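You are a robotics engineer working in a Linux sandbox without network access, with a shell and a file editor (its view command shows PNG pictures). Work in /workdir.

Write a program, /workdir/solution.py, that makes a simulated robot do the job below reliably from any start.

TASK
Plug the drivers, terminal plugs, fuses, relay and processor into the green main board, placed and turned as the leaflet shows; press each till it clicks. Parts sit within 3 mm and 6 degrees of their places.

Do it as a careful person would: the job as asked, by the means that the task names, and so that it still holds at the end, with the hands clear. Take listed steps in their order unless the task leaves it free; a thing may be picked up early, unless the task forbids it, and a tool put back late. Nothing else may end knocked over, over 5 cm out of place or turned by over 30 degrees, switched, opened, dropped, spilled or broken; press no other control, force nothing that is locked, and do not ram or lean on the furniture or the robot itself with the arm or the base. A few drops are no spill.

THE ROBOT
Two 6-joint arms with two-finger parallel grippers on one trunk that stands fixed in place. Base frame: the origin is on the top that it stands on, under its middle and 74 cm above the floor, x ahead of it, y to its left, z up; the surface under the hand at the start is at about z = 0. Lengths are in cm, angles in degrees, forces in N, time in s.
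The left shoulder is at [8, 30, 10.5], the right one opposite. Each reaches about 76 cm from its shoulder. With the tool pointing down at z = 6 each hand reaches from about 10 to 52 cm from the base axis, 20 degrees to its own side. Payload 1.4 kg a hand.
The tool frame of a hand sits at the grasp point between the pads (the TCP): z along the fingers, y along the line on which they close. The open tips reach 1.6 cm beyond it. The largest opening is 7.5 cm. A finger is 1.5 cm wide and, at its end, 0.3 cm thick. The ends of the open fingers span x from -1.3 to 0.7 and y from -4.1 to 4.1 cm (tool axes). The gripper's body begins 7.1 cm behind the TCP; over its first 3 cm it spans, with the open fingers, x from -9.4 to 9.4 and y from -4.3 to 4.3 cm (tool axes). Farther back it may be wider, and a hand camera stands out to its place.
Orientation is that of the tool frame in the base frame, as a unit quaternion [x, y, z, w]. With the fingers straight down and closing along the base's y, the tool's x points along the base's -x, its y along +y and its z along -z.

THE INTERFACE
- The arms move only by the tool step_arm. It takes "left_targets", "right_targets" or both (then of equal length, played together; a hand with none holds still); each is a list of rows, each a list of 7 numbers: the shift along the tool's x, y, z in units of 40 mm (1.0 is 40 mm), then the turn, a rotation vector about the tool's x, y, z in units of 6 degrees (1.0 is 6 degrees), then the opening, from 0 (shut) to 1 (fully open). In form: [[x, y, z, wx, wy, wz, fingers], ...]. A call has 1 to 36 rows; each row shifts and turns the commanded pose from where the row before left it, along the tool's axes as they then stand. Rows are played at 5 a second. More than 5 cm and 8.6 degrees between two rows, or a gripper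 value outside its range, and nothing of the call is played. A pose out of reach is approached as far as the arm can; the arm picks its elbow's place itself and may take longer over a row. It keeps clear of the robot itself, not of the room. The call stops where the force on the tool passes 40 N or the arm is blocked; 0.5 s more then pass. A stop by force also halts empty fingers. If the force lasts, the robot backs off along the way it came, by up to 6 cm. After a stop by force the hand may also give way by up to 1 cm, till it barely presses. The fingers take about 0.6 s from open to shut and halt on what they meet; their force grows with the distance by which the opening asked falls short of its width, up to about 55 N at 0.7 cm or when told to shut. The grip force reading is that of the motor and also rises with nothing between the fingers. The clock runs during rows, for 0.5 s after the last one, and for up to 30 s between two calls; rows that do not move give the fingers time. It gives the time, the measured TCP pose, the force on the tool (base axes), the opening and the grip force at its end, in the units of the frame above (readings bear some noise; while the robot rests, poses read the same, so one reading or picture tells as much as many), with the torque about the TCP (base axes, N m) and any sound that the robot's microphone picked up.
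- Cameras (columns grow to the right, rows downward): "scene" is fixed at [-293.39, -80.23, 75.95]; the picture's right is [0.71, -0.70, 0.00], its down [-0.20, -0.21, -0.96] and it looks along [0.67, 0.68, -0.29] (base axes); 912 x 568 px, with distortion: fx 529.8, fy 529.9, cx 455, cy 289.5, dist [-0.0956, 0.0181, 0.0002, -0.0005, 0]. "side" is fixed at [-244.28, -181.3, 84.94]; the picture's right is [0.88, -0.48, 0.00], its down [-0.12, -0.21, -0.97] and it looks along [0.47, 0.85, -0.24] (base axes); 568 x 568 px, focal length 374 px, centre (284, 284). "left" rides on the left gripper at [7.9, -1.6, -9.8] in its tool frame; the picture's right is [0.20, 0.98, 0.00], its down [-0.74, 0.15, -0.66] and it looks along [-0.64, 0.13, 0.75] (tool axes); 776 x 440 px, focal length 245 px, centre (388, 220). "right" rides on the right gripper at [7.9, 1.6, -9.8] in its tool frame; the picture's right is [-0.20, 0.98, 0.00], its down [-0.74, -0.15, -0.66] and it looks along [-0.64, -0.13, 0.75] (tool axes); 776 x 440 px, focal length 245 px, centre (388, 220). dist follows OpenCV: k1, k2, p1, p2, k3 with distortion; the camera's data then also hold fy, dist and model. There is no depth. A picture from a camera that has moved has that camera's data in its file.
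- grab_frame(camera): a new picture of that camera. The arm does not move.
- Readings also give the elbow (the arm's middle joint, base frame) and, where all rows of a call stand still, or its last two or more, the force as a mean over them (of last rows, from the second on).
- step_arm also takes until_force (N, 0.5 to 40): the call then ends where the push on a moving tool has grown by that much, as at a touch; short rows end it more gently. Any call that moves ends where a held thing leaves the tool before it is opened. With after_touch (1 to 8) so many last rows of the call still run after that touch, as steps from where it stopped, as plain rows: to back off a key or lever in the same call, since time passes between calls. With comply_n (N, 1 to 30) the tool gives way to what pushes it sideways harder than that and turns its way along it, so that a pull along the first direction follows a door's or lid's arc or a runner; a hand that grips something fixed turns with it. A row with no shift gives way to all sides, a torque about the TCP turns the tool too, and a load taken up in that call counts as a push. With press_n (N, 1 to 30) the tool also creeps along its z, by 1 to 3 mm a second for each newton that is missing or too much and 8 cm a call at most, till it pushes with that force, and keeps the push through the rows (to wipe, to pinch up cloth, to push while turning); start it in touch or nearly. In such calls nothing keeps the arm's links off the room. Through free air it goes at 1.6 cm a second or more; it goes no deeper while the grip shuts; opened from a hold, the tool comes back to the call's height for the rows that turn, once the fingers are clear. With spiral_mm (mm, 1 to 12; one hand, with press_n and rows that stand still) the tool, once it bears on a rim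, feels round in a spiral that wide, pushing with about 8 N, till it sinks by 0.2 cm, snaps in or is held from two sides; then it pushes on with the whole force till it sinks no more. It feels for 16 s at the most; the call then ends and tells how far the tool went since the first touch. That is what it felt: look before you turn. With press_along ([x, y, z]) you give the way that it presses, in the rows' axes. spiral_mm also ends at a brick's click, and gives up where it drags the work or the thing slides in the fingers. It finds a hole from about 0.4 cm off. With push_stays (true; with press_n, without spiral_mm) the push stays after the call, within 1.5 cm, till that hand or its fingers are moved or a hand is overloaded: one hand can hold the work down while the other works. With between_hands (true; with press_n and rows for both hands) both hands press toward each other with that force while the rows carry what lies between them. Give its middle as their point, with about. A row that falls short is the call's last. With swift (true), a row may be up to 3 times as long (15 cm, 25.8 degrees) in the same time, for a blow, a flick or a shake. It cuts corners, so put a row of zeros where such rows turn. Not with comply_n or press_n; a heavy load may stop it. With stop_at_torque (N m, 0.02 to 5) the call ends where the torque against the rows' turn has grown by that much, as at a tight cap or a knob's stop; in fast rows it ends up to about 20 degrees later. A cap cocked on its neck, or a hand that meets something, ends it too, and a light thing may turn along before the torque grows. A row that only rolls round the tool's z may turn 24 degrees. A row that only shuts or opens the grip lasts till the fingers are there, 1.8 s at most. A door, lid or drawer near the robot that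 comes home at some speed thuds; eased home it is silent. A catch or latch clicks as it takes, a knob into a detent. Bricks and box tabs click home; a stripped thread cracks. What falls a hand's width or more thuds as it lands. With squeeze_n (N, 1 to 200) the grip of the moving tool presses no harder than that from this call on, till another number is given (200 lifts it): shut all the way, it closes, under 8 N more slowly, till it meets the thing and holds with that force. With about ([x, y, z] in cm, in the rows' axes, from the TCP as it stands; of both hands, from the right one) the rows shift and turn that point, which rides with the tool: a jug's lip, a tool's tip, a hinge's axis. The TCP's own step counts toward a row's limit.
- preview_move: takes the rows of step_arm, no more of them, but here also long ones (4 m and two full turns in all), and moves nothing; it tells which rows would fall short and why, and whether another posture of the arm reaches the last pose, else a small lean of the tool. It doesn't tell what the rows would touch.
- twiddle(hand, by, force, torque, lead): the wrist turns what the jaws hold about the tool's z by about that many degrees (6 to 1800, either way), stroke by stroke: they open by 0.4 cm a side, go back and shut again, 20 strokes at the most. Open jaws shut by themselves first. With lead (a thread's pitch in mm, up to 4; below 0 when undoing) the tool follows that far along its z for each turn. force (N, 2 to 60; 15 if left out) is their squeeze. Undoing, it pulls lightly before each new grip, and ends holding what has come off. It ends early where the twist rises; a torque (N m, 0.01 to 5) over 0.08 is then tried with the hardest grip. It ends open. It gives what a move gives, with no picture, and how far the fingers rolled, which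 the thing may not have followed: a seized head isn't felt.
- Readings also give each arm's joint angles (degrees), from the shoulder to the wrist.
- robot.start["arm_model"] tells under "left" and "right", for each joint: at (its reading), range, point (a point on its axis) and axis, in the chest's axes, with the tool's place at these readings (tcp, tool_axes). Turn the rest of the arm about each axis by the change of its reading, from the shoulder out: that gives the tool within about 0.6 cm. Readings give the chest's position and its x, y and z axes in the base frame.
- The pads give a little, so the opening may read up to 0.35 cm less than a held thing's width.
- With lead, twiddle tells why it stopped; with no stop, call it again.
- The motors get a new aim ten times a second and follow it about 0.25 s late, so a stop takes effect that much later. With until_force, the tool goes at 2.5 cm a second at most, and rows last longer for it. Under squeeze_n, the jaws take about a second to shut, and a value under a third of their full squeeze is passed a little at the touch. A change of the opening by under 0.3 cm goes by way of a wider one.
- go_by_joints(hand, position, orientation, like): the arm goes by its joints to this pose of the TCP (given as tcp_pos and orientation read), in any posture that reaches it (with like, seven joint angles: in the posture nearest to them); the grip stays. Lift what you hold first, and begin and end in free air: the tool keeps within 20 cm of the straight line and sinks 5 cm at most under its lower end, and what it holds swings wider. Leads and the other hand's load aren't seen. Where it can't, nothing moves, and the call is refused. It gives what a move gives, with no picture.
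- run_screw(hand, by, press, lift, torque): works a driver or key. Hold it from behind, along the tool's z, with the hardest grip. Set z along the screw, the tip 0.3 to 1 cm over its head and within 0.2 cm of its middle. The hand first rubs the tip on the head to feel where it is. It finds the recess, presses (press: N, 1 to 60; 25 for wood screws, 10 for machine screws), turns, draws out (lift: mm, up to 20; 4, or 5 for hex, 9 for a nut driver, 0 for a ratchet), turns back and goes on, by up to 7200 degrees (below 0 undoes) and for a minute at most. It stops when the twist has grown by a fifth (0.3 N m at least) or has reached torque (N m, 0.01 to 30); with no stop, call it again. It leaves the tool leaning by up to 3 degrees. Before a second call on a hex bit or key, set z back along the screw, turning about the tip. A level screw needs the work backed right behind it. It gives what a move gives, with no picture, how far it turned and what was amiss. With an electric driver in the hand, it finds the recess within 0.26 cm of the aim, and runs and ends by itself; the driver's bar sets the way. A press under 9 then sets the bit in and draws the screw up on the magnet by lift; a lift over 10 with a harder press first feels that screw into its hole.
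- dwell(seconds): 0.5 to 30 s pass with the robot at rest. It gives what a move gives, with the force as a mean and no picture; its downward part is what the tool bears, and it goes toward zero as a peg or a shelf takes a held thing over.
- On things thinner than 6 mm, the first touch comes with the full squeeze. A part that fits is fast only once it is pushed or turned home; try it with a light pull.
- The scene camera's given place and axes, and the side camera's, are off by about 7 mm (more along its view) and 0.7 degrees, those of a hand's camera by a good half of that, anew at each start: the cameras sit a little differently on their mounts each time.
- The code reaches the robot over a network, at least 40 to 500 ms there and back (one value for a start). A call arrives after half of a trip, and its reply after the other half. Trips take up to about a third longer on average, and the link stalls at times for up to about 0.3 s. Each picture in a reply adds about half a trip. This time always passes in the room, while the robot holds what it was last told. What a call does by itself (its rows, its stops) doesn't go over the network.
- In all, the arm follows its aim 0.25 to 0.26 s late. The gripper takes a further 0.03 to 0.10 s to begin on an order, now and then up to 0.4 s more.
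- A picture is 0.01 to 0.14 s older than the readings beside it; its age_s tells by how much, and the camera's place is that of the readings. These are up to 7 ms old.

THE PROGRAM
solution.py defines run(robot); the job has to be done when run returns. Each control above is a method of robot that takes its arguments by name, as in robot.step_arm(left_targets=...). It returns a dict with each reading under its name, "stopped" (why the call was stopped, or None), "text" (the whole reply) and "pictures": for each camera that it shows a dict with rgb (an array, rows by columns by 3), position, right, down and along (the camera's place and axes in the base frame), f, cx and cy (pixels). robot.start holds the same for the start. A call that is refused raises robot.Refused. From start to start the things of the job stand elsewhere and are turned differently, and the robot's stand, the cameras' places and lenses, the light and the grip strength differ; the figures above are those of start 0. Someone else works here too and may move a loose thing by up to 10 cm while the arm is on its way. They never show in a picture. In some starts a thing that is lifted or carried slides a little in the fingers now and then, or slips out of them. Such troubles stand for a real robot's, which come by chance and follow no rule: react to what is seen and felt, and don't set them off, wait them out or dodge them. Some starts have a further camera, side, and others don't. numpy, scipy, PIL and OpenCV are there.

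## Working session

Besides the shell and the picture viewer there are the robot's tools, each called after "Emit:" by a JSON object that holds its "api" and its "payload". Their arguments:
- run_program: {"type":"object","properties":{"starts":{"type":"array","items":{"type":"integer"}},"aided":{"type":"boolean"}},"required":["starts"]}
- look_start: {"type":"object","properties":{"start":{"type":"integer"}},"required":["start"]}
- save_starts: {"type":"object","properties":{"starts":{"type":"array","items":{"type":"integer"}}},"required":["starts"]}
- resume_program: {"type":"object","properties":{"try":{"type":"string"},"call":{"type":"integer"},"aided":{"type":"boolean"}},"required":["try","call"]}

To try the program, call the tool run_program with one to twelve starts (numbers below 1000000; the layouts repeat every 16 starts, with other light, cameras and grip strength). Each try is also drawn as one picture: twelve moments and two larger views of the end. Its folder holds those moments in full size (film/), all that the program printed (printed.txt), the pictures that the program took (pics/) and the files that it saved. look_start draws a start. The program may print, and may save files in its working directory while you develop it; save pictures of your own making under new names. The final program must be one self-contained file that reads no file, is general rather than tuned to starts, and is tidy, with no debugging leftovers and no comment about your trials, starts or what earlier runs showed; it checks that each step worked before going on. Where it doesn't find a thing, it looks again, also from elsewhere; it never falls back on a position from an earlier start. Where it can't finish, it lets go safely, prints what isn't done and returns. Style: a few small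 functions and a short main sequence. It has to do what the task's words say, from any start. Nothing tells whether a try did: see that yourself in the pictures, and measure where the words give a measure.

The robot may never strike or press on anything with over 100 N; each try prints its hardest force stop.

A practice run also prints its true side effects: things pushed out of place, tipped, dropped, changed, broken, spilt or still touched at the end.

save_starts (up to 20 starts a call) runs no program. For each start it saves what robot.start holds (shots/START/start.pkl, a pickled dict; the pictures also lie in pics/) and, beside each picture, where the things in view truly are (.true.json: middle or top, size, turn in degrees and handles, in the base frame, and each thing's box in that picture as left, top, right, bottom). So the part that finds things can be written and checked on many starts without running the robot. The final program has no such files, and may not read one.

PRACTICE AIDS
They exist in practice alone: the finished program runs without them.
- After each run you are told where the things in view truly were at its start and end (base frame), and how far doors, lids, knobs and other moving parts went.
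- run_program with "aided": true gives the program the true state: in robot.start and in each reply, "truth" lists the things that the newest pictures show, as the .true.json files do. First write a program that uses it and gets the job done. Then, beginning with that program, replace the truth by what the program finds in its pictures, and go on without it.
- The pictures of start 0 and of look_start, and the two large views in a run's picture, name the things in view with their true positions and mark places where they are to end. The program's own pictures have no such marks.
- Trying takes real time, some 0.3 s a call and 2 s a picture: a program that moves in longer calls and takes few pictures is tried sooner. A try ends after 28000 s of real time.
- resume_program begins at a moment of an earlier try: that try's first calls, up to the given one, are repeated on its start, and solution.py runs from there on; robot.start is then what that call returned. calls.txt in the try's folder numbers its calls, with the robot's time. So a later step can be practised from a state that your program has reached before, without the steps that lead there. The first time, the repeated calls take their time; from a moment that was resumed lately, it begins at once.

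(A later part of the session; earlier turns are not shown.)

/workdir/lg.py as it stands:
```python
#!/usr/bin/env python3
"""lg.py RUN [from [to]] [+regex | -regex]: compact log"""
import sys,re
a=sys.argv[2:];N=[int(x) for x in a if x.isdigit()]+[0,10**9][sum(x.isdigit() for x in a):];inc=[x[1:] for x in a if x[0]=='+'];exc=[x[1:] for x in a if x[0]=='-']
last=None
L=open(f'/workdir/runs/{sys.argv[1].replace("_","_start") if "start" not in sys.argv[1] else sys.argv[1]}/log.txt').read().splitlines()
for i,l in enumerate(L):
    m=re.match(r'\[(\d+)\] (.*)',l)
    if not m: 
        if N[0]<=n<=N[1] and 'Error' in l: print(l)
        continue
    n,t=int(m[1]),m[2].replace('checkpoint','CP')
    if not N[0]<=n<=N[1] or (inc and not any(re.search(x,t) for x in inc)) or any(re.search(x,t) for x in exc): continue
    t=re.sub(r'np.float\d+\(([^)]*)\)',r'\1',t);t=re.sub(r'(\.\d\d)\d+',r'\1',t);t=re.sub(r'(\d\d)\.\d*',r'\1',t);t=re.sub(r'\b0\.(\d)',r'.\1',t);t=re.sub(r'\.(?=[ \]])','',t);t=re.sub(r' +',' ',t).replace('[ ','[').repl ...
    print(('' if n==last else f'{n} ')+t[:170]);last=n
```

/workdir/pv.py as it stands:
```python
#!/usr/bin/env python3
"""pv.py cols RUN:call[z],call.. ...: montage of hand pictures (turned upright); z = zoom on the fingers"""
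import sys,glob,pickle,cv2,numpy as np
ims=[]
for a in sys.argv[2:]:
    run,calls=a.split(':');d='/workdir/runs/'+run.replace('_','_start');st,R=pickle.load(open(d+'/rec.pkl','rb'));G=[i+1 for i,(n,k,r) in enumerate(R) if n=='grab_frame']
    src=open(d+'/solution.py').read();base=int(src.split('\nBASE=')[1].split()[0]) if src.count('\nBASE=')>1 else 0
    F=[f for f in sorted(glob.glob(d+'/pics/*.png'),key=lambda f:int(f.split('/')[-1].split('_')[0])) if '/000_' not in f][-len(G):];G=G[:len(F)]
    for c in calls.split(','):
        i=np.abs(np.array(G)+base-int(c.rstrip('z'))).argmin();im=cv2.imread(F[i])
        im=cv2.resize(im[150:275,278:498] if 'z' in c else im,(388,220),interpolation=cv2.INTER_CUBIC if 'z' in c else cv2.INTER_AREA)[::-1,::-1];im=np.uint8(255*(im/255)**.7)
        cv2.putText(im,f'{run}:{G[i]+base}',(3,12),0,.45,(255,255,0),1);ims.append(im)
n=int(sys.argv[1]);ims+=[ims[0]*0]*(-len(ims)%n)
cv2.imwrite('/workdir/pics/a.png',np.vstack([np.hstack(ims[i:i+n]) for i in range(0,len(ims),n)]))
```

```bash
cd /workdir && cat src/s7_job.py
```

```text
# ---------------------------------------------------------------- handling a part

EMPTY = .3


def grounded(part, relief):
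    """The part exactly at rest on the table or a tray, if it nearly is so."""
    ups = rests(part.kind) @ part.pose[:3, :3].T
    tilt = np.degrees(np.cross(ups[ups[:, 2].argmax()], (0, 0, 1)))
    level = replace(part, pose=shift(*part.middle) @ from_vector(np.r_[0, 0, 0, tilt]) @ shift(*-part.middle) @ part.pose)
    rise = min(part.middle[2] - relief.room(part.middle[None], relief.fine)[0], 1) - level.corners[..., 2].min()
    if np.linalg.norm(tilt) < 8 and abs(rise) < .5:
        return replace(level, pose=shift(z=rise) @ level.pose)
    return replace(part, pose=shift(z=max(-part.corners[..., 2].min(), 0)) @ part.pose)


def squared(held):
    """The part turned and shifted as flat jaws do it."""
    axis = np.abs(held.pose[1, :3]).argmax()
    tilt = np.degrees(np.arcsin(np.cross(held.pose[:3, axis] * np.sign(held.pose[1, axis]), (0, 1, 0))))
    return Thing(held.kind, shift(*held.middle * [1, 0, 1]) @ from_vector(np.r_[0, 0, 0, tilt]) @ shift(*-held.middle) @ held.pose)


def in_fingers(shot, held, slide=None):
    """How the part sits in the tool frame. One picture tells little about its pitch and its distance, so the
    pitch is kept firmly, and the distance too unless the part is taken to have slid by some length."""
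    view, along_view = copy(shot), spin('y', 38) @ shift(*-held.middle)
    view.camera = along_view @ shot.arm.mount()
    centred = Thing(held.kind, shift(slide or 0) @ along_view @ squared(held).pose @ shift(z=held.size[2] / 2),
                    boxes=held.boxes - np.array([0, 0, 1, 0, 0, 1, 0]) * held.size[2] / 2)
    seen = fit([view], centred, (4, 3, 2, 1.5, 1, 1, .7, .7), stiffness=(1, 60, 80 if slide is None else 8, 1, 1, 1))
    return Thing(held.kind, inverse(along_view) @ seen.pose @ shift(z=-held.size[2] / 2), seen.share, seen.cover)


def check_hold(bench, shot):
    """Makes sure that the part is still in the fingers, and follows it if it has slid there."""
    arm, held = bench.arm, bench.arm.held
    if arm.width() < EMPTY:
        arm.fail('the fingers hold nothing')
    seen = in_fingers(shot, held)
    moved = np.linalg.norm(np.cross(seen.middle - held.middle, arm.mount()[:3, 2]))
    log('hold', seen.middle - held.middle, 'moved', moved, 'share', seen.share, 'width', arm.width(), in_hand(bench, seen))
    if seen.share > .3 and (moved > .07 or not held.share):
        arm.held = seen
    if seen.share < .45 or moved > .2:
        slid = max((in_fingers(shot, held, slide) for slide in (-.8, -.4, 0, .4, .8)), key=merit)
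        log('hold slid', slid.middle - held.middle, slid.share, slid.cover - seen.cover)
        if slid.share > max(seen.share + .1, .45) and slid.cover > seen.cover - .05:
            arm.held = slid


def lift(arm, height):
    arm.follow(raised(arm, np.tile(arm.joints(), (4, 1)), np.linspace(.25, 1, 4) * height), stride=1.5)


def hover(bench, pose, height=3.5):
    travel(bench.arm, bench.relief(), raised(bench.arm, bench.arm.posture(pose)[None], height)[0])


def lower(arm, pose, height=.3):
    arm.follow(raised(arm, np.tile(arm.posture(pose), (4, 1)), np.array([3, 2, 1, height])), stride=1.)


def last_look(bench, shot, part):
    """The part as the hand sees it from just above; None if it is not there."""
    def match(pose, blurs):
        return fit([view], Thing(part.kind, pose), blurs, bench.things(part), stiffness=(8, 8, 20, .5, .5, .02))

    view = shot.facing(part.middle)
    offsets = np.stack(combinations((-.7, 0, .7), (-1.2, -.6, 0, .6, 1.2)), 1) @ view.camera[:3, :2].T
    rough = max((match(shift(*offset) @ part.pose, (4, 3, 2, 1.5)) for offset in offsets),
                key=lambda seen: merit(seen) - distance(seen.pose, part.pose) / 20)
    seen = match(rough.pose, (2, 1.5, 1, 1, .7))
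    log('last look', gap(part.pose, seen.pose), describe(bench, seen))
    return seen if seen.share > .65 or (seen.cover > -.08 and seen.share + seen.cover > .3) else None


def trays_match(bench, shot, part):
    """How well the trays, lying where they did, match the picture round a part."""
    window = shot.window(part, 130)
    usable = np.float32(crop(shot.open, window) > grow(np.uint8(render([part], shot.camera, window)[1] >= 0), 4))
    both = np.float32(np.dstack([render(bench.trays, shot.camera, window)[1] // 3 == PAINT['teal'], crop(shot.likeness('teal'), window)]))
    drawn, seen = (smooth(both, usable, 3) - smooth(both, usable, 16))[usable > 0].T
    log('trays', (drawn @ seen + 40) / (np.linalg.norm(drawn) * np.linalg.norm(seen) + 40), drawn @ drawn, seen @ seen)
    return (drawn @ seen + 40) / (np.linalg.norm(drawn) * np.linalg.norm(seen) + 40)


def prise(bench, gripped):
    """Levers a caught part out by tipping it over sideways, as far as the hand has room."""
    arm, part = bench.arm, gripped @ bench.arm.held.pose
    hinge = shift(*part[:3, 3]) @ spin('z', heading(gripped[:3, 1]))
    tipped = hinge @ spin('y', np.arange(-70, 71, 5)) @ inverse(hinge) @ part
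    tipped = shift(z=part[2, 3] - carry(tipped, corners(arm.held.boxes).reshape(-1, 3))[..., 2].min(1)) @ tipped
    poses = tipped @ inverse(arm.held.pose)
    arm.slide(poses[np.argmin(hindrance(arm, bench.relief(), shift(z=.8) @ poses, arm.width()) + 60 * np.abs(tipped[:, 2, 2]))])
    log('prised', gap(gripped, arm.tool()), arm.reply[arm.name + '_ft_force'], arm.width())


def draw_out(bench, match):
    """Lifts the part just gripped. If the trays then match the picture much worse than before, its tray has come
    up with it: both are set down again and the part is freed."""
    arm = bench.arm
    for first in (True, False):
        gripped = arm.tool()
        lift(arm, 5)
        shot = bench.snap()
        if match < .4 or trays_match(bench, shot, replace(arm.held, pose=arm.tool() @ arm.held.pose)) > match / 2:
            return check_hold(bench, shot)
        lower(arm, gripped, 0)
        if first:
            prise(bench, gripped)
    bench.loose.append(Thing(arm.held.kind, gripped @ arm.held.pose))
    let_go(arm, 2)
    bench.resurvey([bench.sight_board()])
    raise Setback('the part is caught in its tray')


def pick(bench, part, pose, opening):
    arm = bench.arm
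    arm.opening = opening
    hover(bench, pose)
    shot = bench.snap()
    seen = last_look(bench, shot, part)
    if not seen:
        bench.lost_at = part.middle
        arm.fail('the part is no longer where it was')
    on_tray = bench.follow_trays(shot, seen)
    pose = shift(*(seen.middle - part.middle)) @ pose
    if arm.leeway(pose) < -2:
        arm.fail('the part is just out of reach')
    lower(arm, pose)
    if arm.settle(pose, .15) > .7:
        arm.fail('something is in the way of the fingers')
    log('at grip', gap(pose, arm.tool()))
    arm.held = squared(Thing(part.kind, inverse(arm.tool()) @ seen.pose))
    bench.loose.remove(part)
    arm.grip(0)
    draw_out(bench, on_tray and trays_match(bench, shot, seen))


def rake(bench, part, start, way):
    arm = bench.arm
    arm.opening = 0
    hover(bench, start)
    lower(arm, start)
    arm.settle(shift(z=.3) @ start, 1)
    strokes = np.r_[0, 0, 0, np.linspace(0, 1, 12)]
    arm.bear(shift(*np.outer(way, strokes)) @ start, start[:3, 3], np.minimum(np.arange(len(strokes)), 1.5))
    log('raked', gap(start, arm.tool()))
    lift(arm, 4)
    arm.mishaps.append(start)
    part.pose, part.share = shift(*way / 2) @ part.pose, 0


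def search(bench, kind):
    """Looks for a part that has gone astray: where it was lost, all over the table, then closely on the board."""
    if bench.lost_at is not None:
        point, bench.lost_at = np.r_[bench.lost_at[:2], 1.5], None
        bench.inspect(point, 13, 3)
    if not bench.parts(kind):
        bench.resurvey([bench.sight_board()])
    for x in (-9, 0, 9):
        if not bench.parts(kind):
            bench.inspect(carry(bench.board.pose, [(x, 0, 2)])[0], 11)
    if not bench.parts(kind):
        raise Setback(f'no {kind} is in sight')


def plan_pick(bench, part, socket):
    outlook = bench.outlook(part, socket)
    part.pose = grounded(part, outlook.relief).pose
    return plan_grip(bench.arm, bench.relief(), part, outlook)


def close_look(bench, part):
    """The part as it shows from nearby. If someone has moved it, other things may have moved too."""
    bench.inspect(part.middle, 7)
    near = [other for other in bench.parts(part.kind) if np.linalg.norm(other.middle - part.middle) < (2.5 if part.share else 7)]
    if near:
        return min(near, key=lambda other: np.linalg.norm(other.middle - part.middle))
    if part.share:
        bench.resurvey([bench.sight_board()])
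    else:
        bench.lost_at = part.middle
    raise Setback('the part is no longer where it was')


def fetch(bench, socket):
    """Takes the handiest part for a socket; else takes away what is in the way, or rakes it to a better place."""
    bench.arm.opening = FULL_OPENING
    search(bench, socket[0])
    part = close_look(bench, min(bench.parts(socket[0]), key=lambda part: plan_pick(bench, part, socket)[0]))
    _, risk, *grip = plan_pick(bench, part, socket)
    if risk < RISKY:
        return pick(bench, part, *grip)
    cost, *stroke = plan_rake(bench.arm, bench.relief(part), part)
    options = [(risk + 15, pick, part, *grip), (cost, rake, part, *stroke)]
    for other in bench.loose:
        apart = np.linalg.norm(other.middle - part.middle)
        if other is not part and apart < 12:
            _, risk, *grip = plan_pick(bench, other, socket)
            options.append((risk - 30 if apart < 6.5 and risk < RISKY else max(risk, 70) + apart, pick, other, *grip))
    cost, action, *plan = min(options, key=lambda option: option[0])
    if cost > IMPOSSIBLE:
        bench.arm.mishaps = []
        raise Setback('the fingers cannot get at the part')
    return action(bench, *plan)


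def let_go(arm, slack):
    arm.grip(arm.width() + slack)
    arm.held = None
    lift(arm, 4)


def lay_down(bench, socket):
    arm = bench.arm
    pose = plan_rest(arm, free_spots(arm, bench.relief(), bench.things()), bench.outlook(arm.held, socket))
    hover(bench, pose @ inverse(arm.held.pose))
    check_hold(bench, bench.snap())
    target = pose @ inverse(arm.held.pose)
    lower(arm, target, .5)
    arm.settle(shift(z=.05) @ target, .3)
    bench.loose.append(Thing(arm.held.kind, pose))
    arm.given_up.append(arm.held)
    let_go(arm, 2)
    log('laid', describe(bench, bench.loose[-1]))


# ---------------------------------------------------------------- plugging a part in

def best_seat(bench, socket):
    """The pose, in the board's frame, in which the held part can be plugged in; None if there is none."""
    arm, seats = bench.arm, bench.seats(socket)
    cost = seating_cost(arm, bench.relief(), seats, inverse(arm.held.pose)[None], arm.width(), .1)[:, 0]
    square = any(-.25 < width - arm.width() < .5 for width in np.ptp(arm.held.corners[[0, 2 % len(arm.held.boxes)], :, 1], axis=1))
    log('seat', cost, square, arm.posture(seats[cost.argmin()] @ inverse(arm.held.pose)).round())
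    return inverse(bench.board.pose) @ seats[cost.argmin()] if square and cost.min() < 40 else None


def sight_socket(bench, place):
    """The tool's pose with the part seated, from one picture of both."""
    arm, shot = bench.arm, bench.snap()
    check_hold(bench, shot)
    part = replace(arm.held, pose=arm.tool(shot.joints) @ arm.held.pose)
    board = find_board(shot, bench.board, [part])
    if not board or distance(board.pose @ place, bench.board.pose @ place) > 1.5:
        arm.mishaps.append(arm.tool())
        bench.sight_board()
        raise Setback('the main board has moved')
    log('sight', gap(place, inverse(board.pose) @ part.pose), board.share, describe(bench, replace(part, pose=bench.board.pose @ inverse(board.pose) @ part.pose)).split('|')[-1])
    return board.pose @ place @ inverse(arm.held.pose)


def line_up(bench, place):
    """Brings the part's tongue just over its socket; gives the tool's pose with the part seated."""
    arm, seated = bench.arm, sight_socket(bench, place)
    for _ in range(3):
        if arm.settle(shift(z=TONGUE + .5) @ seated, .15) > .7:
            arm.fail('something is in the way of the hand')
        seated = sight_socket(bench, place)
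        if distance(arm.tool(), shift(z=TONGUE + .5) @ seated) < .35:
            break
    return seated


def press(arm, seated, radius):
    """Sets the tongue on the socket, circles till it has found the mouth, and presses till the part clicks."""
    clicks, tongue = arm.clicks, (seated @ arm.held.pose)[:3, 3]
    radii = np.r_[0, 0, 0, 0, np.linspace(.25, radius, int(36 * radius ** 2)), .3, 0]
    height = np.maximum(TONGUE + .25 - .2 * np.arange(len(radii)), TONGUE - .25)
    circles = shift(*radii * spin('z', 52 * np.arange(len(radii)))[:, :2, 0].T, height)
    with suppress(Setback):
        arm.bear(circles @ seated, tongue, np.clip(np.arange(len(radii)) - 1, 0, 2.5))
        for force in (5, 10, 15, 20):
            clicked = arm.clicks > clicks
            arm.bear(shift(z=[0, 0, -.1]) @ seated, tongue, force + np.array([-3, -1.5, 0]))
            log('press', force, arm.reply[arm.name + '_ft_force'], gap(seated, arm.tool()))
            if clicked:
                break
    arm.play([nudge(arm.aim, gap(arm.aim, arm.reading()) * share) for share in (.5, 1, 1)])
    return arm.clicks > clicks


def plug_in(bench, socket, place):
    """Presses the held part into its socket; if it will not click, lays it down to be gripped anew."""
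    arm = bench.arm
    hover(bench, bench.board.pose @ place @ inverse(arm.held.pose))
    for radius in (.55, 1.1):
        if press(arm, line_up(bench, place), radius):
            bench.loose.append(Thing(socket[0], bench.seats(socket)[0]))
            let_go(arm, 1.2)
            return check_seat(bench, socket, bench.loose[-1])
        lift(arm, 2.5)
    arm.mishaps.append(arm.tool())
    check_hold(bench, bench.snap())
    return lay_down(bench, socket)


def in_socket(views, board, kind, seat):
    """How a part stands in its socket; it may have clicked in at a slant."""
    return max((fit(views, Thing(kind, seat @ spin('y', slant)), (1.5, 1, .7, .7), [board], stiffness=(60, 60, 60, .01, .01, .1))
                for slant in (0, -6, 6)), key=lambda seen: seen.share)


def check_seat(bench, socket, part):
    """Counts a socket as filled if pictures from above show the part upright in it, turned the right way."""
    kind, x, y = socket
    seat, board = shift(x, y, SEAT), replace(bench.board, pose=np.eye(4))
    bench.arm.opening, shots, views = FULL_OPENING, [], []
    for least_share, most_slant, lead in ((.6, 3, .04), (.45, 4, .01), (.3, 4.5, 0)):
        shots.append(bench.look_at(around(part.middle, 2), 13, shots))
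        view = copy(shots[-1])
        view.camera = inverse((find_board(view, bench.board, [part]) or bench.board).pose) @ view.camera
        views.append(view.facing(Thing(kind, seat).middle))
        seen = in_socket(views, board, kind, seat)
        right, *wrong = (merit(fit(views, Thing(kind, seen.pose @ turn), [.7], [board])) for turn in likenesses(kind))
        log('check', [(round(float(seen.share), 2), round(float(right), 2))], np.array(wrong), gap(seat, seen.pose), describe(bench, part).split('|')[-1])
        if (seen.share > least_share and distance(seen.pose, seat) < .3 and angle_between(seen.pose, seat) < most_slant
                and all(right > other + lead for other in wrong)):
            bench.loose.remove(part)
            bench.empty.remove(socket)
            bench.board.boxes = np.vstack([bench.board.boxes, part.boxes + [x, y, SEAT, x, y, SEAT, 0]])
            return
    raise Setback('the part does not sit right')


# ---------------------------------------------------------------- the job

STEPS, TIME_PER_SOCKET, TIME_IN_ALL = 24, 700, 8000


def next_step(bench, socket):
    arm = bench.arm
    if arm.held and arm.balks:
        arm.grip(0)
    if arm.held and arm.width() < EMPTY:
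        arm.held, bench.lost_at = None, arm.tool()[:3, 3]
    if not bench.white:
        bench.survey()
    elif not arm.held:
        fetch(bench, socket)
    elif arm.held.kind == socket[0] and (place := best_seat(bench, socket)) is not None:
        plug_in(bench, socket, place)
    else:
        lay_down(bench, socket)


def fill(bench, socket):
    """Works on one socket till its part is in, or too much has been spent on it."""
    bench.arm.mishaps, bench.arm.given_up = [], []
    deadline = min(bench.arm.reply['t'] + TIME_PER_SOCKET, TIME_IN_ALL)
    for _ in range(STEPS):
        if socket not in bench.empty or bench.arm.reply['t'] > deadline:
            return
        try:
            log(checkpoint(bench), socket)
            next_step(bench, socket)
        except (Setback, ValueError, bench.arm.robot.Refused) as setback:
            log('SETBACK', setback, '' if isinstance(setback, Setback) else traceback.format_exc())
            bench.troubles[socket] = setback


def finish(bench):
    """Lays down what is still held, draws the hand clear and tells what is left undone."""
    arm = bench.arm
    with suppress(Setback, ValueError, arm.robot.Refused):
        if arm.held:
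            lay_down(bench, bench.empty[0])
        arm.follow(raised(arm, arm.joints()[None], max(14 - arm.tool()[2, 3], 0)))
    for socket in bench.empty:
        print(f'Not done: the {socket[0]} for socket {SOCKETS.index(socket) + 1};', bench.troubles.get(socket, 'it did not go in'))
    print(f'{len(SOCKETS) - len(bench.empty)} of {len(SOCKETS)} parts are plugged in.')
    log('RESULT', verdict(bench))


def run(robot):
    idle, arm = sorted((Arm(robot, name) for name in ('left', 'right')), key=lambda arm: first_glimpse(arm)[1])
    with suppress(Setback):
        idle.follow(raised(idle, idle.joints()[None], 0, min(0, 21 - np.linalg.norm((idle.aim[:3, 3] - idle.foot)[:2]))))
    bench = Bench(arm, idle)
    for socket in 3 * SOCKETS:
        fill(bench, socket)
    finish(bench)
```

```bash
cd /workdir && ./lg.py 037_26 80 215 | cut -c1-250
```

```text
80 press 15 [-1.2, .4, 13] [.12 -.13 -.21 -.31 -.56 .11]
85 check [(.89, .93)] [.45] [.01 0 .02 .12 .13 .07] d [.01 .07 -.01] tilt 0/0 dyaw 0
CP 85 t=220 ('plug', -2.19, 5.8)
grip 33 .1 [2 -30 0 0 .75 0 1.1] tilt 30 [15 47 64 49 72 -34]
grip 33 .1 [2 -30 0 0 .75 0 1.1] tilt 30 [22 36 81 46 67 -47]
grip 1.48 .5 [1 3 0 0 .45 0 1.1] tilt 3.0 [68 18 107 60 86 86]
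grip 2.83 .8 [0 -12 0 0 .3 0 1.1] tilt 12 [40 52 51 73 97 37]
89 upset 0
upset 0
stock plug .08 [13 -3.5 1.4] False plug at [13 -2.56 2.75] r 33 up [.16 -.17 .97] yaw -72 sh .26 cv -.19 | d [-.28 .68 1.45] tilt 13/0 dyaw -2
stock relay .04 [7 -1 1.4] False relay at [5.32 -.51 .25] r 31 up [-.05 .42 .91] yaw -14 sh .63 cv .02 | d [-22 3.76 -2.35] tilt 25/0 dyaw -13
112 leaflet .31 [74 6.5 0 0 0 -138]
stock plug .2 [57 13 1.4] True plug at [56 13 1.34] r 54 up [-.03 .08 1] yaw 126 sh .89 cv .69 | d [-.23 -.19 -.05] tilt 5/0 dyaw -2
stock plug .19 [49 9 1.4] True plug at [48 8.93 1.26] r 48 up [-.05 -.21 .98] yaw -72 sh .78 cv .63 | d [-.28 -.09 -.1] tilt 13/0 dyaw 179
stock plug .18 [43 -2 1.4] True plug at [43 -1.52 1.5] r 49 up [.01 .04 1] yaw 2 sh .93 cv .58 | d [-.14 .07 .16] tilt 2/0 dyaw 1
stock plug .16 [7.5 -7 1.4] True plug at [7.16 -7.28 .77] r 37 up [0 -1 -.04] yaw -50 sh .89 cv .66 | d [-.25 .11 .19] tilt 93/90 dyaw 1
stock red driver .29 [50 15 1.4] True red driver at [50 15 1.27] r 47 up [0 .05 1] yaw 155 sh .84 cv .62 | d [-.08 -.24 -0] tilt 3/0 dyaw -1
stock red driver .29 [74 27 1.4] True red driver at [73 27 1.24] r 68 up [0 .13 .99] yaw -60 sh .80 cv .67 | d [-.06 -.38 -.13] tilt 7/0 dyaw 1
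stock red driver .25 [55 40 1.4] True red driver at [54 39 2.29] r 50 up [.35 .94 .06] yaw -96 sh .59 cv .42 | d [-.15 -.48 .01] tilt 86/0 dyaw -21
stock blue driver .3 [52 30 1.4] True blue driver at [52 30 1.37] r 47 up [-.78 -.14 .61] yaw 150 sh .66 cv .65 | d [.03 -.06 .19] tilt 52/37 dyaw -11
stock blue driver .29 [57 56 1.4] True blue driver at [56 55 1.63] r 57 up [0 -.05 1] yaw 89 sh .86 cv .69 | d [-.17 -.47 .34] tilt 2/0 dyaw -1
stock blue driver .28 [51 52 1.4] True blue driver at [51 52 1.21] r 50 up [-.04 .03 1] yaw 117 sh .89 cv .61 | d [.04 -.22 -.06] tilt 3/0 dyaw -1
stock yellow fuse .23 [77 29 1.4] True yellow fuse at [77 29 .6] r 71 up [-.07 -1 .04] yaw -164 sh .91 cv .95 | d [-.12 -.38 .02] tilt 88/90 dyaw 0
stock orange fuse .24 [66 30 1.4] True orange fuse at [64 30 1.73] r 59 up [-.03 -.99 .13] yaw -91 sh .87 cv 1.24 | d [-.34 -.28 .2] tilt 83/90 dyaw -0
stock relay .21 [28 -4.5 1.4] True relay at [28 -4.19 2.6] r 41 up [.04 0 1] yaw -1 sh .83 cv .53 | d [-.19 -.06 .03] tilt 2/0 dyaw -1
stock processor .25 [35 -9 1.4] True processor at [34 -10 1.26] r 49 up [-.16 .05 .99] yaw -19 sh .84 cv .18
SETBACK the part is no longer where it was 
CP 112 t=283 ('plug', -2.19, 5.8)
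grip 33 .1 [2 -27 0 0 .75 0 1.1] tilt 27 [15 51 56 56 73 -37]
grip 4.52 1.24 [1 -24 0 0 .15 0 1.1] tilt 12 [26 53 49 76 100 41]
grip 2.83 .8 [0 -12 0 0 .3 0 1.1] tilt 12 [40 52 50 73 97 39]
grip 147 25 [1 -64 -11 20 .03 -.02 1.11] tilt 27 [68 28 104 56 61 83]
116 upset 0
upset 0
stock plug .2 [43 -2 1.4] True plug at [43 -1.66 1.35] r 49 up [0 .05 1] yaw 1 sh .91 cv .63 | d [-.15 -.06 .02] tilt 3/0 dyaw 0
grip 2.83 .8 [0 -12 0 0 .3 0 1.1] tilt 12 [40 53 49 73 97 39]
118 last look [.16 -.06 .27 .13 -.07 -.18] plug at [43 -1.73 1.43] r 49 up [0 0 1] yaw 1 sh .92 cv .57 | d [.01 -.13 .09] tilt 0/0 dyaw -0
120 at grip [.01 -.02 .12 -.31 -.18 -.04]
123 hold [.04 -.04 .07] moved .09 share .92 width 1.29 tilt 2/2 dyaw -1
CP 123 t=337 ('plug', -2.19, 5.8)
seat [2] True [-6 12 108 58 79 -59]
125 hold [-.01 0 -0] moved .01 share .82 width 1.29 tilt 0/0 dyaw -1
sight [-.03 .21 3.47 .14 -.04 .07] .71 d [-.05 .06 .06] tilt 0/0 dyaw -1
127 hold [-.01 -.02 -0] moved .02 share .75 width 1.29 tilt 0/0 dyaw -1
sight [-.06 .06 1.3 .13 -.15 .26] .69 d [-.08 .09 -0] tilt 0/0 dyaw -1
129 press 5 [1.8, .0, 8.2] [-.05 .07 .46 .39 -.09 .07]
130 SAYS heard: snap
press 10 [2.4, -.3, 11] [-.08 .1 -.02 .14 .17 .12]
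131 press 15 [3.3, 1.8, 17] [-.08 -.03 -.03 .2 .25 -.13]
136 check [(.85, .87)] [.35] [.01 0 .02 -.04 .27 .13] d [.02 0 -.01] tilt 0/0 dyaw 0
CP 136 t=357 ('plug', 2.20, 5.8)
grip 33 .1 [2 -27 0 0 .75 0 1.1] tilt 27 [16 51 56 56 73 -37]
grip 4.52 1.24 [1 -24 0 0 .15 0 1.1] tilt 12 [26 53 49 76 100 41]
grip 147 25 [1 -64 -11 20 .06 -.01 1.09] tilt 27 [68 28 103 57 61 83]
140 upset 0
upset 0
stock plug .23 [49 9 1.4] True plug at [49 8.92 1.42] r 48 up [.01 .01 1] yaw 109 sh .91 cv .70 | d [-.17 -.1 .06] tilt 1/0 dyaw 1
stock red driver .24 [50 15 1.4] False red driver at [51 16 -.41] r 47 up [-.05 -.97 -.25] yaw 149 sh .74 cv .46 | d [.5 .83 -1.68] tilt 104/0 dyaw -7
stock red driver .07 [50 12 1.4] True red driver at [50 14 .7] r 47 up [-.56 -.81 .19] yaw -118 sh .50 cv .18 | d [-.44 -.51 -.57] tilt 79/0 dyaw 86
grip 33 .1 [2 -27 0 0 .75 0 1.1] tilt 27 [22 38 78 50 69 -47]
142 last look [.14 -.01 .09 .01 .18 -.57] plug at [49 8.91 1.25] r 48 up [0 0 1] yaw 108 sh .89 cv .59 | d [-.03 -.11 -.11] tilt 0/0 dyaw 0
144 at grip [-.09 -.03 .04 -.08 .06 .07]
147 hold [-.01 0 0] moved .0 share .95 width 1.32 tilt 1/1 dyaw -0
CP 147 t=389 ('plug', 2.20, 5.8)
seat [300] True [5 30 87 88 109 134]
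rest 30 up [0 0 1] [42 6] [28 39 75 71 62 -94]
150 hold [-.01 -.01 -.01] moved .01 share .88 width 1.32 tilt 0/0 dyaw -0
154 laid plug at [42 6 1.15] r 43 up [0 0 1] yaw 60 sh .00 cv .00 | d [-.08 -.1 -.17] tilt 0/0 dyaw -0
CP 154 t=401 ('plug', 2.20, 5.8)
grip 37 .33 [3 -27 0 0 .6 0 1.1] tilt 27 [22 57 43 69 112 53]
grip 151 25 [1 -64 -10 21 .13 -.05 1.1] tilt 27 [68 27 105 54 61 83]
grip 1.48 .5 [0 3 0 0 .45 0 1.1] tilt 3.0 [27 39 76 70 86 85]
158 upset 0
upset 0
stock plug .22 [42 6 1.4] True plug at [41 6.13 1.31] r 43 up [0 .12 .99] yaw 60 sh .85 cv .63 | d [-.18 .03 -.02] tilt 7/0 dyaw -0
grip 1.48 .5 [0 3 0 0 .45 0 1.1] tilt 3.0 [26 39 76 70 86 84]
160 last look [.2 -.06 .07 -.2 .26 -.2] plug at [42 6.07 1.23] r 43 up [-.01 0 1] yaw 60 sh .89 cv .55 | d [.03 -.03 -.1] tilt 1/0 dyaw -1
162 at grip [.09 .07 0 .14 -.13 .15]
165 hold [-.07 -.03 -.05] moved .09 share .87 width 1.32 tilt 1/1 dyaw -0
CP 165 t=425 ('plug', 2.20, 5.8)
seat [1.01] True [6 26 91 69 91 -48]
167 hold [0 0 -0] moved .0 share .67 width 1.32 tilt 0/1 dyaw 0
sight [.24 -.07 3.44 -.16 -.3 -.18] .73 d [-.08 .01 .04] tilt 0/1 dyaw -0
169 hold [0 0 -0] moved .0 share .68 width 1.32 tilt 0/0 dyaw -0
sight [-.03 0 1.36 .05 -.02 -.05] .72 d [0 -.04 -.04] tilt 0/0 dyaw -0
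171 press 5 [2.0, -.7, 8.6] [.05 -.06 .38 -.27 -.33 .12]
172 SAYS heard: snap
press 10 [-1.0, .0, 9.7] [-.01 -.03 .03 -.32 -.43 -.03]
173 press 15 [-.6, .1, 16] [-.02 -.06 -.11 -.32 -.17 -.03]
178 check [(.86, .96)] [.44] [.02 -.01 .04 .01 -.23 .04] d [-.08 .04 -.01] tilt 0/0 dyaw 0
CP 178 t=447 ('plug', 6.60, 5.8)
grip 33 .1 [2 -27 0 0 .75 0 1.1] tilt 27 [16 51 56 56 73 -37]
grip 147 25 [1 -64 -11 21 .06 0 1.11] tilt 27 [68 28 103 57 61 82]
182 upset 0
upset 0
stock plug .21 [57 13 1.4] True plug at [56 13 1.42] r 54 up [0 .02 1] yaw 127 sh .92 cv .64 | d [-.1 -.25 .03] tilt 1/0 dyaw -1
stock red driver .31 [51 15 1.4] True red driver at [50 15 1.26] r 47 up [-.01 -.01 1] yaw 155 sh .69 cv .62 | d [.06 -.15 -.01] tilt 0/0 dyaw -1
stock relay .06 [52 13 1.4] False relay at [51 14 .89] r 48 up [.27 -.54 .8] yaw 1 sh .09 cv -.52 | d [23 18 -1.78] tilt 37/0 dyaw 2
grip 33 .1 [2 -27 0 0 .75 0 1.1] tilt 27 [16 51 56 56 73 -36]
184 last look [.3 .08 .13 -.06 .29 .02] plug at [57 13 1.29] r 54 up [0 0 1] yaw 127 sh .87 cv .59 | d [.21 -.17 -.11] tilt 1/0 dyaw -1
186 at grip [.02 .03 .05 .19 -.05 -.02]
189 hold [.03 -.02 .02] moved .04 share .86 width 1.31 tilt 0/1 dyaw -1
CP 189 t=480 ('plug', 6.60, 5.8)
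seat [300] True [9 37 75 93 107 139]
rest 30 up [0 0 1] [42 47] [-22 19 107 37 106 33]
191 hold [0 0 0] moved .0 share .94 width 1.31 tilt 0/0 dyaw -0
195 laid plug at [42 47 1.15] r 40 up [0 0 1] yaw -120 sh .00 cv .00 | d [.02 .3 -.18] tilt 0/0 dyaw -0
CP 195 t=492 ('plug', 6.60, 5.8)
grip 151 25 [1 -64 -10 22 .07 .01 1.1] tilt 27 [68 27 104 56 62 82]
grip 1.48 .5 [1 3 0 0 .45 0 1.1] tilt 3.0 [-19 39 75 72 92 -51]
199 upset 0
upset 0
stock plug .21 [42 46 1.4] True plug at [42 46 1.27] r 40 up [.01 0 1] yaw -120 sh .88 cv .63 | d [.09 -.1 -.06] tilt 1/0 dyaw -0
grip 1.48 .5 [1 3 0 0 .45 0 1.1] tilt 3.0 [-19 39 76 72 92 -51]
201 last look [.07 -.02 .06 .05 .11 -0] plug at [42 46 1.21] r 40 up [0 0 1] yaw -120 sh .89 cv .61 | d [.16 -.13 -.12] tilt 0/0 dyaw -0
203 at grip [.04 -.04 .02 .1 -.02 .08]
206 hold [.03 -.02 .01] moved .04 share .8 width 2.13 tilt 1/1 dyaw 0
CP 206 t=517 ('plug', 6.60, 5.8)
seat [.96] True [0 34 79 74 88 36]
208 hold [.02 .02 -.01] moved .02 share .82 width 2.13 tilt 1/0 dyaw -0
sight [-.12 .13 3.41 -.12 .34 -.14] .75 d [-.03 .04 -.1] tilt 0/0 dyaw -0
210 hold [.02 .01 -.01] moved .02 share .79 width 2.13 tilt 0/0 dyaw -0
sight [.05 -.09 1.35 -.08 .31 -.01] .74 d [0 .07 -.16] tilt 0/0 dyaw -0
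212 press 5 [4.3, .2, 7.3] [.19 .13 .33 .27 -.65 .1]
213 press 10 [.1, .2, 9.3] [.13 .15 -.01 .38 -.62 -.05]
214 SAYS heard: snap
press 15 [.7, .7, 16] [.11 .16 -.23 .56 -.44 -.05]
215 press 20 [.5, .1, 20] [.1 .15 -.23 .56 -.44 -.05]
```

```bash
cd /workdir && ./lg.py 037_26 355 385 | cut -c1-250; ./pv.py 3 037_26:367,369,371,372,373,374,375,376,377 2>&1 | tail -3
```

```text
355 SAYS heard: snap
press 15 [-.8, .0, 15] [-.3 .2 -.21 .65 1.43 -.05]
356 press 20 [1.0, -.6, 19] [-.54 .34 -.43 1.02 1.93 -.02]
361 check [(.34, .49)] [] [-.03 .01 .1 .99 -4.04 -1.45] d [-.03 .01 -.08] tilt 0/1 dyaw 0
363 check [(.68, .9)] [] [-.01 -.01 .03 -1.1 -1.72 -.81] d [-.03 .01 -.08] tilt 0/1 dyaw 0
CP 363 t=855 ('blue driver', -2.2, .4)
grip 7.32 6.1 [2 24 0 0 .15 0 1.1] tilt 28 [1 27 96 33 87 -22]
grip 4.77 1.1 [3 -27 0 0 .15 0 1.1] tilt 29 [-29 55 47 56 76 -29]
grip 3.41 1.1 [3 -15 0 0 .15 0 1.1] tilt 15 [-26 52 51 67 90 -1]
367 upset 0
upset 0
stock blue driver .31 [51 52 1.4] True blue driver at [51 52 1.26] r 50 up [-.02 .01 1] yaw 118 sh .65 cv .70 | d [.05 .02 -.01] tilt 1/0 dyaw -0
stock blue driver .32 [56 56 1.4] True blue driver at [56 56 1.22] r 57 up [0 .01 1] yaw -90 sh .74 cv .65 | d [.14 -.01 -.08] tilt 1/0 dyaw -0
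grip 3.41 1.1 [3 -15 0 0 .15 0 1.1] tilt 15 [-27 53 50 67 90 -1]
369 last look [.17 .16 .32 .18 -.14 .76] blue driver at [51 52 1.41] r 51 up [0 0 1] yaw 119 sh .68 cv .56 | d [.22 .17 .14] tilt 0/0 dyaw 1
372 at grip [-.01 0 -.08 -.16 .03 -.02]
375 hold [.03 -.03 .06] moved .08 share .7 width 1.97 tilt 1/2 dyaw -0
CP 375 t=890 ('blue driver', -2.2, .4)
seat [329 2.28] True [0 0 122 52 99 35]
376 SAYS heard: pop
378 hold [-.01 .01 .03] moved .01 share .69 width 1.97 tilt 1/1 dyaw 0
sight [-.54 .01 3.23 .23 .56 .23] .58 d [-.06 0 .06] tilt 1/1 dyaw 0
380 hold [-.01 .01 -.02] moved .02 share .69 width 1.97 tilt 0/0 dyaw -0
sight [.08 -.17 1.28 -.34 .12 -.13] .55 d [-.02 .02 .01] tilt 0/0 dyaw -0
382 press 5 [-4.2, -1.5, 7.8] [0 .09 .41 .32 -.56 -.29]
383 SAYS heard: snap
press 10 [1.3, -.7, 11] [-.04 .1 .05 .04 -.06 -.19]
384 press 15 [-1.1, 1.3, 14] [-.04 -.02 .03 -.01 .05 -.18]
```

```bash
cd /workdir && cat src/s3_arm.py
```

```text
# ---------------------------------------------------------------- the arm

JOINT_LOW = np.array([-140, -80, 30, -86, 5, -116])
JOINT_HIGH = np.array([140, 112, 165, 86, 175, 116])
JOINT_GIVE = np.degrees(.01 / np.array([80, 80, 80, 10, 10, 10]))  # per N cm
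UPPER_ARM, FOREARM, WRIST = 26.4, np.array([24.5, 6.]), 7.4
FLANGE = DOWN @ shift(4.4, 0, 16.62)
FULL_OPENING = 7.5
# Cross sections of a finger from its tip back: z, least x, greatest x, thickness.
FINGER = np.array([(1.6, -.55, .55, .25), (.5, -1.4, .6, .55), (-.7, -2.3, .65, .9), (-2, -3.4, .7, 1.4),
                   (-3.3, -4.6, .8, 1.9), (-5.1, -6.8, .85, 2.45), (-6.9, -9.5, .9, 2.45)])
# Boxes in the left tool's frame that the robot keeps off itself: middle and half size.
HAND_BULK = np.array([(-4.2, 0, -6.2, 4.2, 5.5, .5), (8.7, -1.7, -11.2, .2, .6, .4),
                      (-5.1, 0, -15.3, 1.5, 1.8, 6.3), (-.5, 0, -2.1, .5, 3.8, 2.7)])
HOUSING_EDGE, SHOULDER_RADIUS = list(product([1], (-4.5, 0, 4.5), (-6.3, -9.2))), 4.9
# Balls that stand for the robot's body beside the left arm: middle and radius.
UPPER_ARM_BALLS = np.array([(0, 0, 0, 5.7), *((-.3, 0, z, 4.9) for z in (6, 9, 12))])
FOOT_BALLS = np.array([(7.1, y, 4.5, 4) for y in np.linspace(22.3, 37.7, 7)])
POST_BALLS = np.array([(0, 0, 3.8, 6.2), (-22, -12, 20, 24), *((0, 0, z, 3.3) for z in range(10, 45, 4))])
# What the readings miss: joint offsets, joint sag per cm of lever, the camera's mount, the arm's foot.
USUAL_ERRORS = np.r_[[0] * 6, 0, .01, .003, .04, .05, 0, [0] * 6, 0, 0, -.1, 0, -1, 0]
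ERROR_SPREAD = np.r_[.1, .7, .7, 2.5, 2.5, 2.5, 0, .007, .01, .02, .02, .02, [.4] * 3, [.35] * 3, 0, 0, .2, .4, .5, 0]


def finger_points(width):
    """Corners of both fingers in the tool frame, by finger and cross section."""
    return np.array([[[(x, side * (width / 2 + y), z) for x in (x0, x1) for y in (0, thick)]
                      for z, x0, x1, thick in FINGER] for side in (-1, 1)])


class Arm:
    """One arm: its kinematics as read and as calibrated, and its moves."""

    def __init__(self, robot, name):
        self.robot, self.name, self.reply = robot, name, robot.start
        self.side = 1 if name == 'left' else -1
        self.foot = np.array([6., 30. * self.side, 10.5])
        self.aim, self.balks, self.opening = self.reading(), 1, FULL_OPENING
        self.given_mount = inverse(self.aim) @ camera_pose(robot.start['pictures'][name])
        self.errors, self.droop, self.held = USUAL_ERRORS, 0, None
        self.clicks, self.given_up, self.mishaps = 0, [], []

    def reading(self):
        pose = shift(*self.reply[self.name + '_tcp_pos'])
        pose[:3, :3] = Rotation.from_quat(self.reply[self.name + '_orientation']).as_matrix()
        return pose

    def width(self):
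        return self.reply[self.name + '_grip_width']

    def joints(self):
        return self.solve(self.reading())

    def mount(self):
        return self.given_mount @ from_vector(self.errors[12:18])

    def links(self, q):
        """The frames of the six links as read; the last is the tool."""
        a, b, c, d, e, f = np.moveaxis(q, -1, 0)
        frames = [shift(*self.foot) @ spin('z', -self.side * a)]
        for step in (shift(2) @ spin('y', b), shift(z=UPPER_ARM) @ spin('y', c - 90),
                     shift(FOREARM[0], 0, FOREARM[1]) @ spin('y', d - 90),
                     shift(z=-WRIST) @ spin('x', self.side * (e - 90)), spin('z', self.side * f) @ FLANGE):
            frames.append(frames[-1] @ step)
        return frames

    def solve(self, pose, least_elbow=0):
        """The joint angles at which the tool reads this pose, or comes nearest to it if it is too far."""
        wrist = shift(*-self.foot) @ pose @ inverse(FLANGE)
        turn = heading(wrist[..., :3, 3])
        m = spin('z', -turn) @ wrist
        pitch, lean = np.arctan2(m[..., 0, 2], m[..., 2, 2]), np.arcsin(np.clip(-m[..., 1, 2], -1, 1))
        x, z = m[..., 0, 3] - 2 + WRIST * np.sin(pitch), m[..., 2, 3] + WRIST * np.cos(pitch)
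        fore = np.hypot(*FOREARM)
        bend = np.arccos(np.clip((x * x + z * z - UPPER_ARM ** 2 - fore ** 2) / (2 * UPPER_ARM * fore), -1, 1))
        bend = np.maximum(bend, np.radians(least_elbow - heading(FOREARM)))
        shoulder = np.degrees(np.arctan2(x, z) - np.arctan2(fore * np.sin(bend), UPPER_ARM + fore * np.cos(bend)))
        elbow = np.degrees(bend) + heading(FOREARM)
        return np.stack([-self.side * turn, shoulder, elbow, np.degrees(pitch) - shoulder - elbow + 180,
                         90 + self.side * np.degrees(lean), self.side * heading(m[..., 1, 1::-1])], -1)

    def deflection(self, q):
        """By how much the joints truly stand off their readings."""
        frames = self.links(q)
        hand = carry(frames[5], [(-4.4, 0, -9)])[..., 0, :]
        levers = [np.cross(hand - frame[..., :3, 3], frame[..., :3, axis])[..., 2]
                  for frame, axis in zip(frames, (2, 1, 1, 1, 0, 2))]
        return self.errors[:6] + self.errors[6:12] * np.stack(levers, -1) * [0, 1, 1, 1, self.side, self.side]

    def tool(self, q=None):
        """Where the tool truly is at these joint readings, or now."""
        q = self.joints() if q is None else q
        return self.stance() @ self.links(q + self.deflection(q))[5]

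    def stance(self):
        return shift(*self.foot) @ from_vector(self.errors[18:]) @ shift(*-self.foot)

    def posture(self, pose):
        """The joint readings at which the tool truly has this pose."""
        q = self.solve(inverse(self.stance()) @ pose)
        return self.solve(self.links(q - self.deflection(q))[5], JOINT_LOW[2])

    def leeway(self, pose):
        """Degrees left to the nearest joint stop at this pose; below 0 it is out of reach."""
        q = self.posture(pose)
        return np.minimum(q - JOINT_LOW, JOINT_HIGH - q).min(-1) - 10 * np.maximum(distance(self.tool(q), pose) - .2, 0)

    def hand(self, width):
        """Points on the fingertips, and points on the rest of the hand, in the tool frame."""
        fingers = finger_points(0)
        fingers = np.concatenate([fingers, (fingers[:, 1:] + fingers[:, :-1]) / 2], 1)
        fingers = np.concatenate([fingers, (fingers[:, :, :2] + fingers[:, :, 2:]) / 2], 2).reshape(-1, 3)
        camera = carry(self.mount(), list(product((-1.4, 0, 1.4), (-1, 0, 1), (-2.2, 0))))
        housing = [*product(np.linspace(-9.6, 1, 6), (-4.5, 4.5), (-6.3, -9.2)), *product([1], (-2.2, 0, 2.2), [-6.3]),
                   *product([-9.5], np.linspace(-4.5, 4.5, 5), [-5.2]), *product((-7, -1.8), (-2.6, 2.6), (-13, -17, -21))]
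        shut = np.array([*fingers, *camera, *housing])
        sides = np.repeat([(0, -1, 0), (0, 1, 0), (0, 0, 0)], [len(fingers) // 2] * 2 + [len(shut) - len(fingers)], 0)
        points, tips = shut + np.multiply.outer(width / 2, sides), shut[:, 2] > -1.5
        return points[..., tips, :], points[..., ~tips, :]

    def outline(self, tool, width):
        """The same in the base frame, with the wrist."""
        tips, rest = self.hand(width)
        wrist = carry(self.links(self.solve(tool))[3], list(product((-3, 4, 10), (-3, 3), (-10, 0))))
        return carry(tool, tips), np.concatenate([carry(tool, rest), wrist], -2)

    def elbow_room(self, q):
        """By how much the hand may come nearer to the arm's own root, and to the post."""
        def room(frame, balls):
            middles = carry(inverse(frames[5]) @ frame, balls[:, :3] * mirror) * mirror
            outside = np.maximum(np.abs(middles[..., None, :] - HAND_BULK[:, :3]) - HAND_BULK[:, 3:], 0)
            return (np.sqrt((outside ** 2 @ np.ones(3)).min(-1)) - balls[:, 3]).min(-1)

        frames, true, mirror = self.links(q), self.links(q + self.deflection(q)), np.array([1, self.side, 1])
        shoulder = np.linalg.norm(carry(inverse(true[1]) @ true[5], HOUSING_EDGE), axis=-1).min(-1) - SHOULDER_RADIUS
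        return np.array([np.min([shoulder, room(frames[1], UPPER_ARM_BALLS), room(np.eye(4), FOOT_BALLS)], 0), room(np.eye(4), POST_BALLS)])

    def play(self, poses):
        """Commands these poses (as read), each in one row if a row can go that far."""
        steps = []
        for start, end in zip([self.aim, *poses], poses):
            count = int(max(distance(start, end) / 4.7, angle_between(start, end) / 8.3)) + 1
            steps += [nudge(start, gap(start, end) * (i + 1) / count) for i in range(count)]
        for first in range(0, len(steps), 36):
            aims = [self.aim, *steps[first:first + 36]]
            rows = [np.r_[gap(np.eye(4), inverse(start) @ end) / [4, 4, 4, 6, 6, 6], self.opening / FULL_OPENING].tolist()
                    for start, end in zip(aims, aims[1:])]
            self.reply, self.aim = self.robot.step_arm(**{self.name + '_targets': rows}), aims[-1]
            self.clicks += 'snap' in self.reply['text'] or 'click' in self.reply['text']
            short = re.search(r'out of reach.*?row (\d+)', self.reply['text'])
            if self.reply['stopped'] or short:
                self.aim = self.reading() if self.reply['stopped'] else aims[int(short[1]) - 1]
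                self.balks += 1
                self.fail(self.reply['stopped'] or 'the arm fell short')

    def fail(self, reason):
        """Gives a step up, and shuns the present pose in the next plans."""
        self.mishaps.append(self.tool())
        raise Setback(reason)

    def lag(self):
        return self.solve(self.aim) - self.joints()

    def anchor(self):
        """In free air, makes the commanded pose known again if the robot has not played all rows as given."""
        if self.balks or np.abs(self.lag()).max() > .9:
            with suppress(self.robot.Refused):
                self.reply = self.robot.go_by_joints(
                    hand=self.name, position=self.aim[:3, 3].tolist(), like=list(self.reply[self.name + '_joint angles']),
                    orientation=Rotation.from_matrix(self.aim[:3, :3]).as_quat().tolist())

    def spaced(self, postures, stride):
        """Poses (as read) along straight joint moves through the postures, a row apart."""
        line = np.vstack([np.linspace(a, b, 30) for a, b in zip(postures, postures[1:])])
        poses = self.links(line)[5]
        rows = np.maximum(distance(poses[1:], poses[:-1]) / stride, angle_between(poses[1:], poses[:-1]) / 8)
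        rows = np.r_[0, np.cumsum(np.maximum(rows, np.abs(np.diff(line, axis=0)).max(1) / 14))]
        marks = np.linspace(0, rows[-1], int(rows[-1]) + 2)[1:]
        return list(self.links(np.stack([np.interp(marks, rows, joint) for joint in line.T], 1))[5])

    def follow(self, *legs, stride=4.):
        """Moves through runs of postures, without cutting the corners between the runs."""
        starts = [self.solve(self.aim)] + [leg[-1] for leg in legs]
        self.play([pose for start, leg in zip(starts, legs) for pose in self.spaced([start, *leg], stride)])

    def slide(self, pose, stride=1.5):
        """A short straight move to a true pose."""
        start = self.tool(self.solve(self.aim))
        self.follow([self.posture(nudge(start, gap(start, pose) * share)) for share in (.3, .7, 1)], stride=stride)

    def settle(self, pose, within):
        """Brings the tool to a true pose nearby, unless it is held up, and tells how far off it stays.
        A fading quiver frees the joints from their friction."""
        target = pose
        for _ in range(3):
            quiver = np.outer([0, .5, -.45, .4, -.35, .25, 0], [1, 1, -1, 1, 1, 1])
            self.play(self.links(np.clip(self.posture(target) + quiver, JOINT_LOW, JOINT_HIGH))[5])
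            self.droop = self.lag()
            if distance(self.tool(), pose) < within or np.abs(self.droop[:3]).max() > 1.5:
                break
            target = nudge(target, .8 * np.clip(gap(self.tool(), pose), -.8, .8))
        return distance(self.tool(), pose)

    def braced(self, poses, spot, forces):
        """The postures to command so that the tool, at these true poses, bears straight down on a spot with these
        forces: they run ahead by as much as each joint gives, so that the hand does not tilt."""
        q = self.posture(poses)
        heights = carry(self.tool(q[:, None] + np.eye(7, 6) / 10) @ inverse(poses)[:, None], [spot])[..., 0, 2]
        return q - np.c_[forces] * np.degrees(heights[:, :6] - heights[:, 6:]) * 10 * JOINT_GIVE

    def bear(self, poses, spot, forces):
        self.play(self.links(np.clip(self.braced(poses, spot, forces) + self.droop, JOINT_LOW, JOINT_HIGH))[5])

    def grip(self, opening):
        self.opening = min(opening, FULL_OPENING)
        self.play([self.aim])
```

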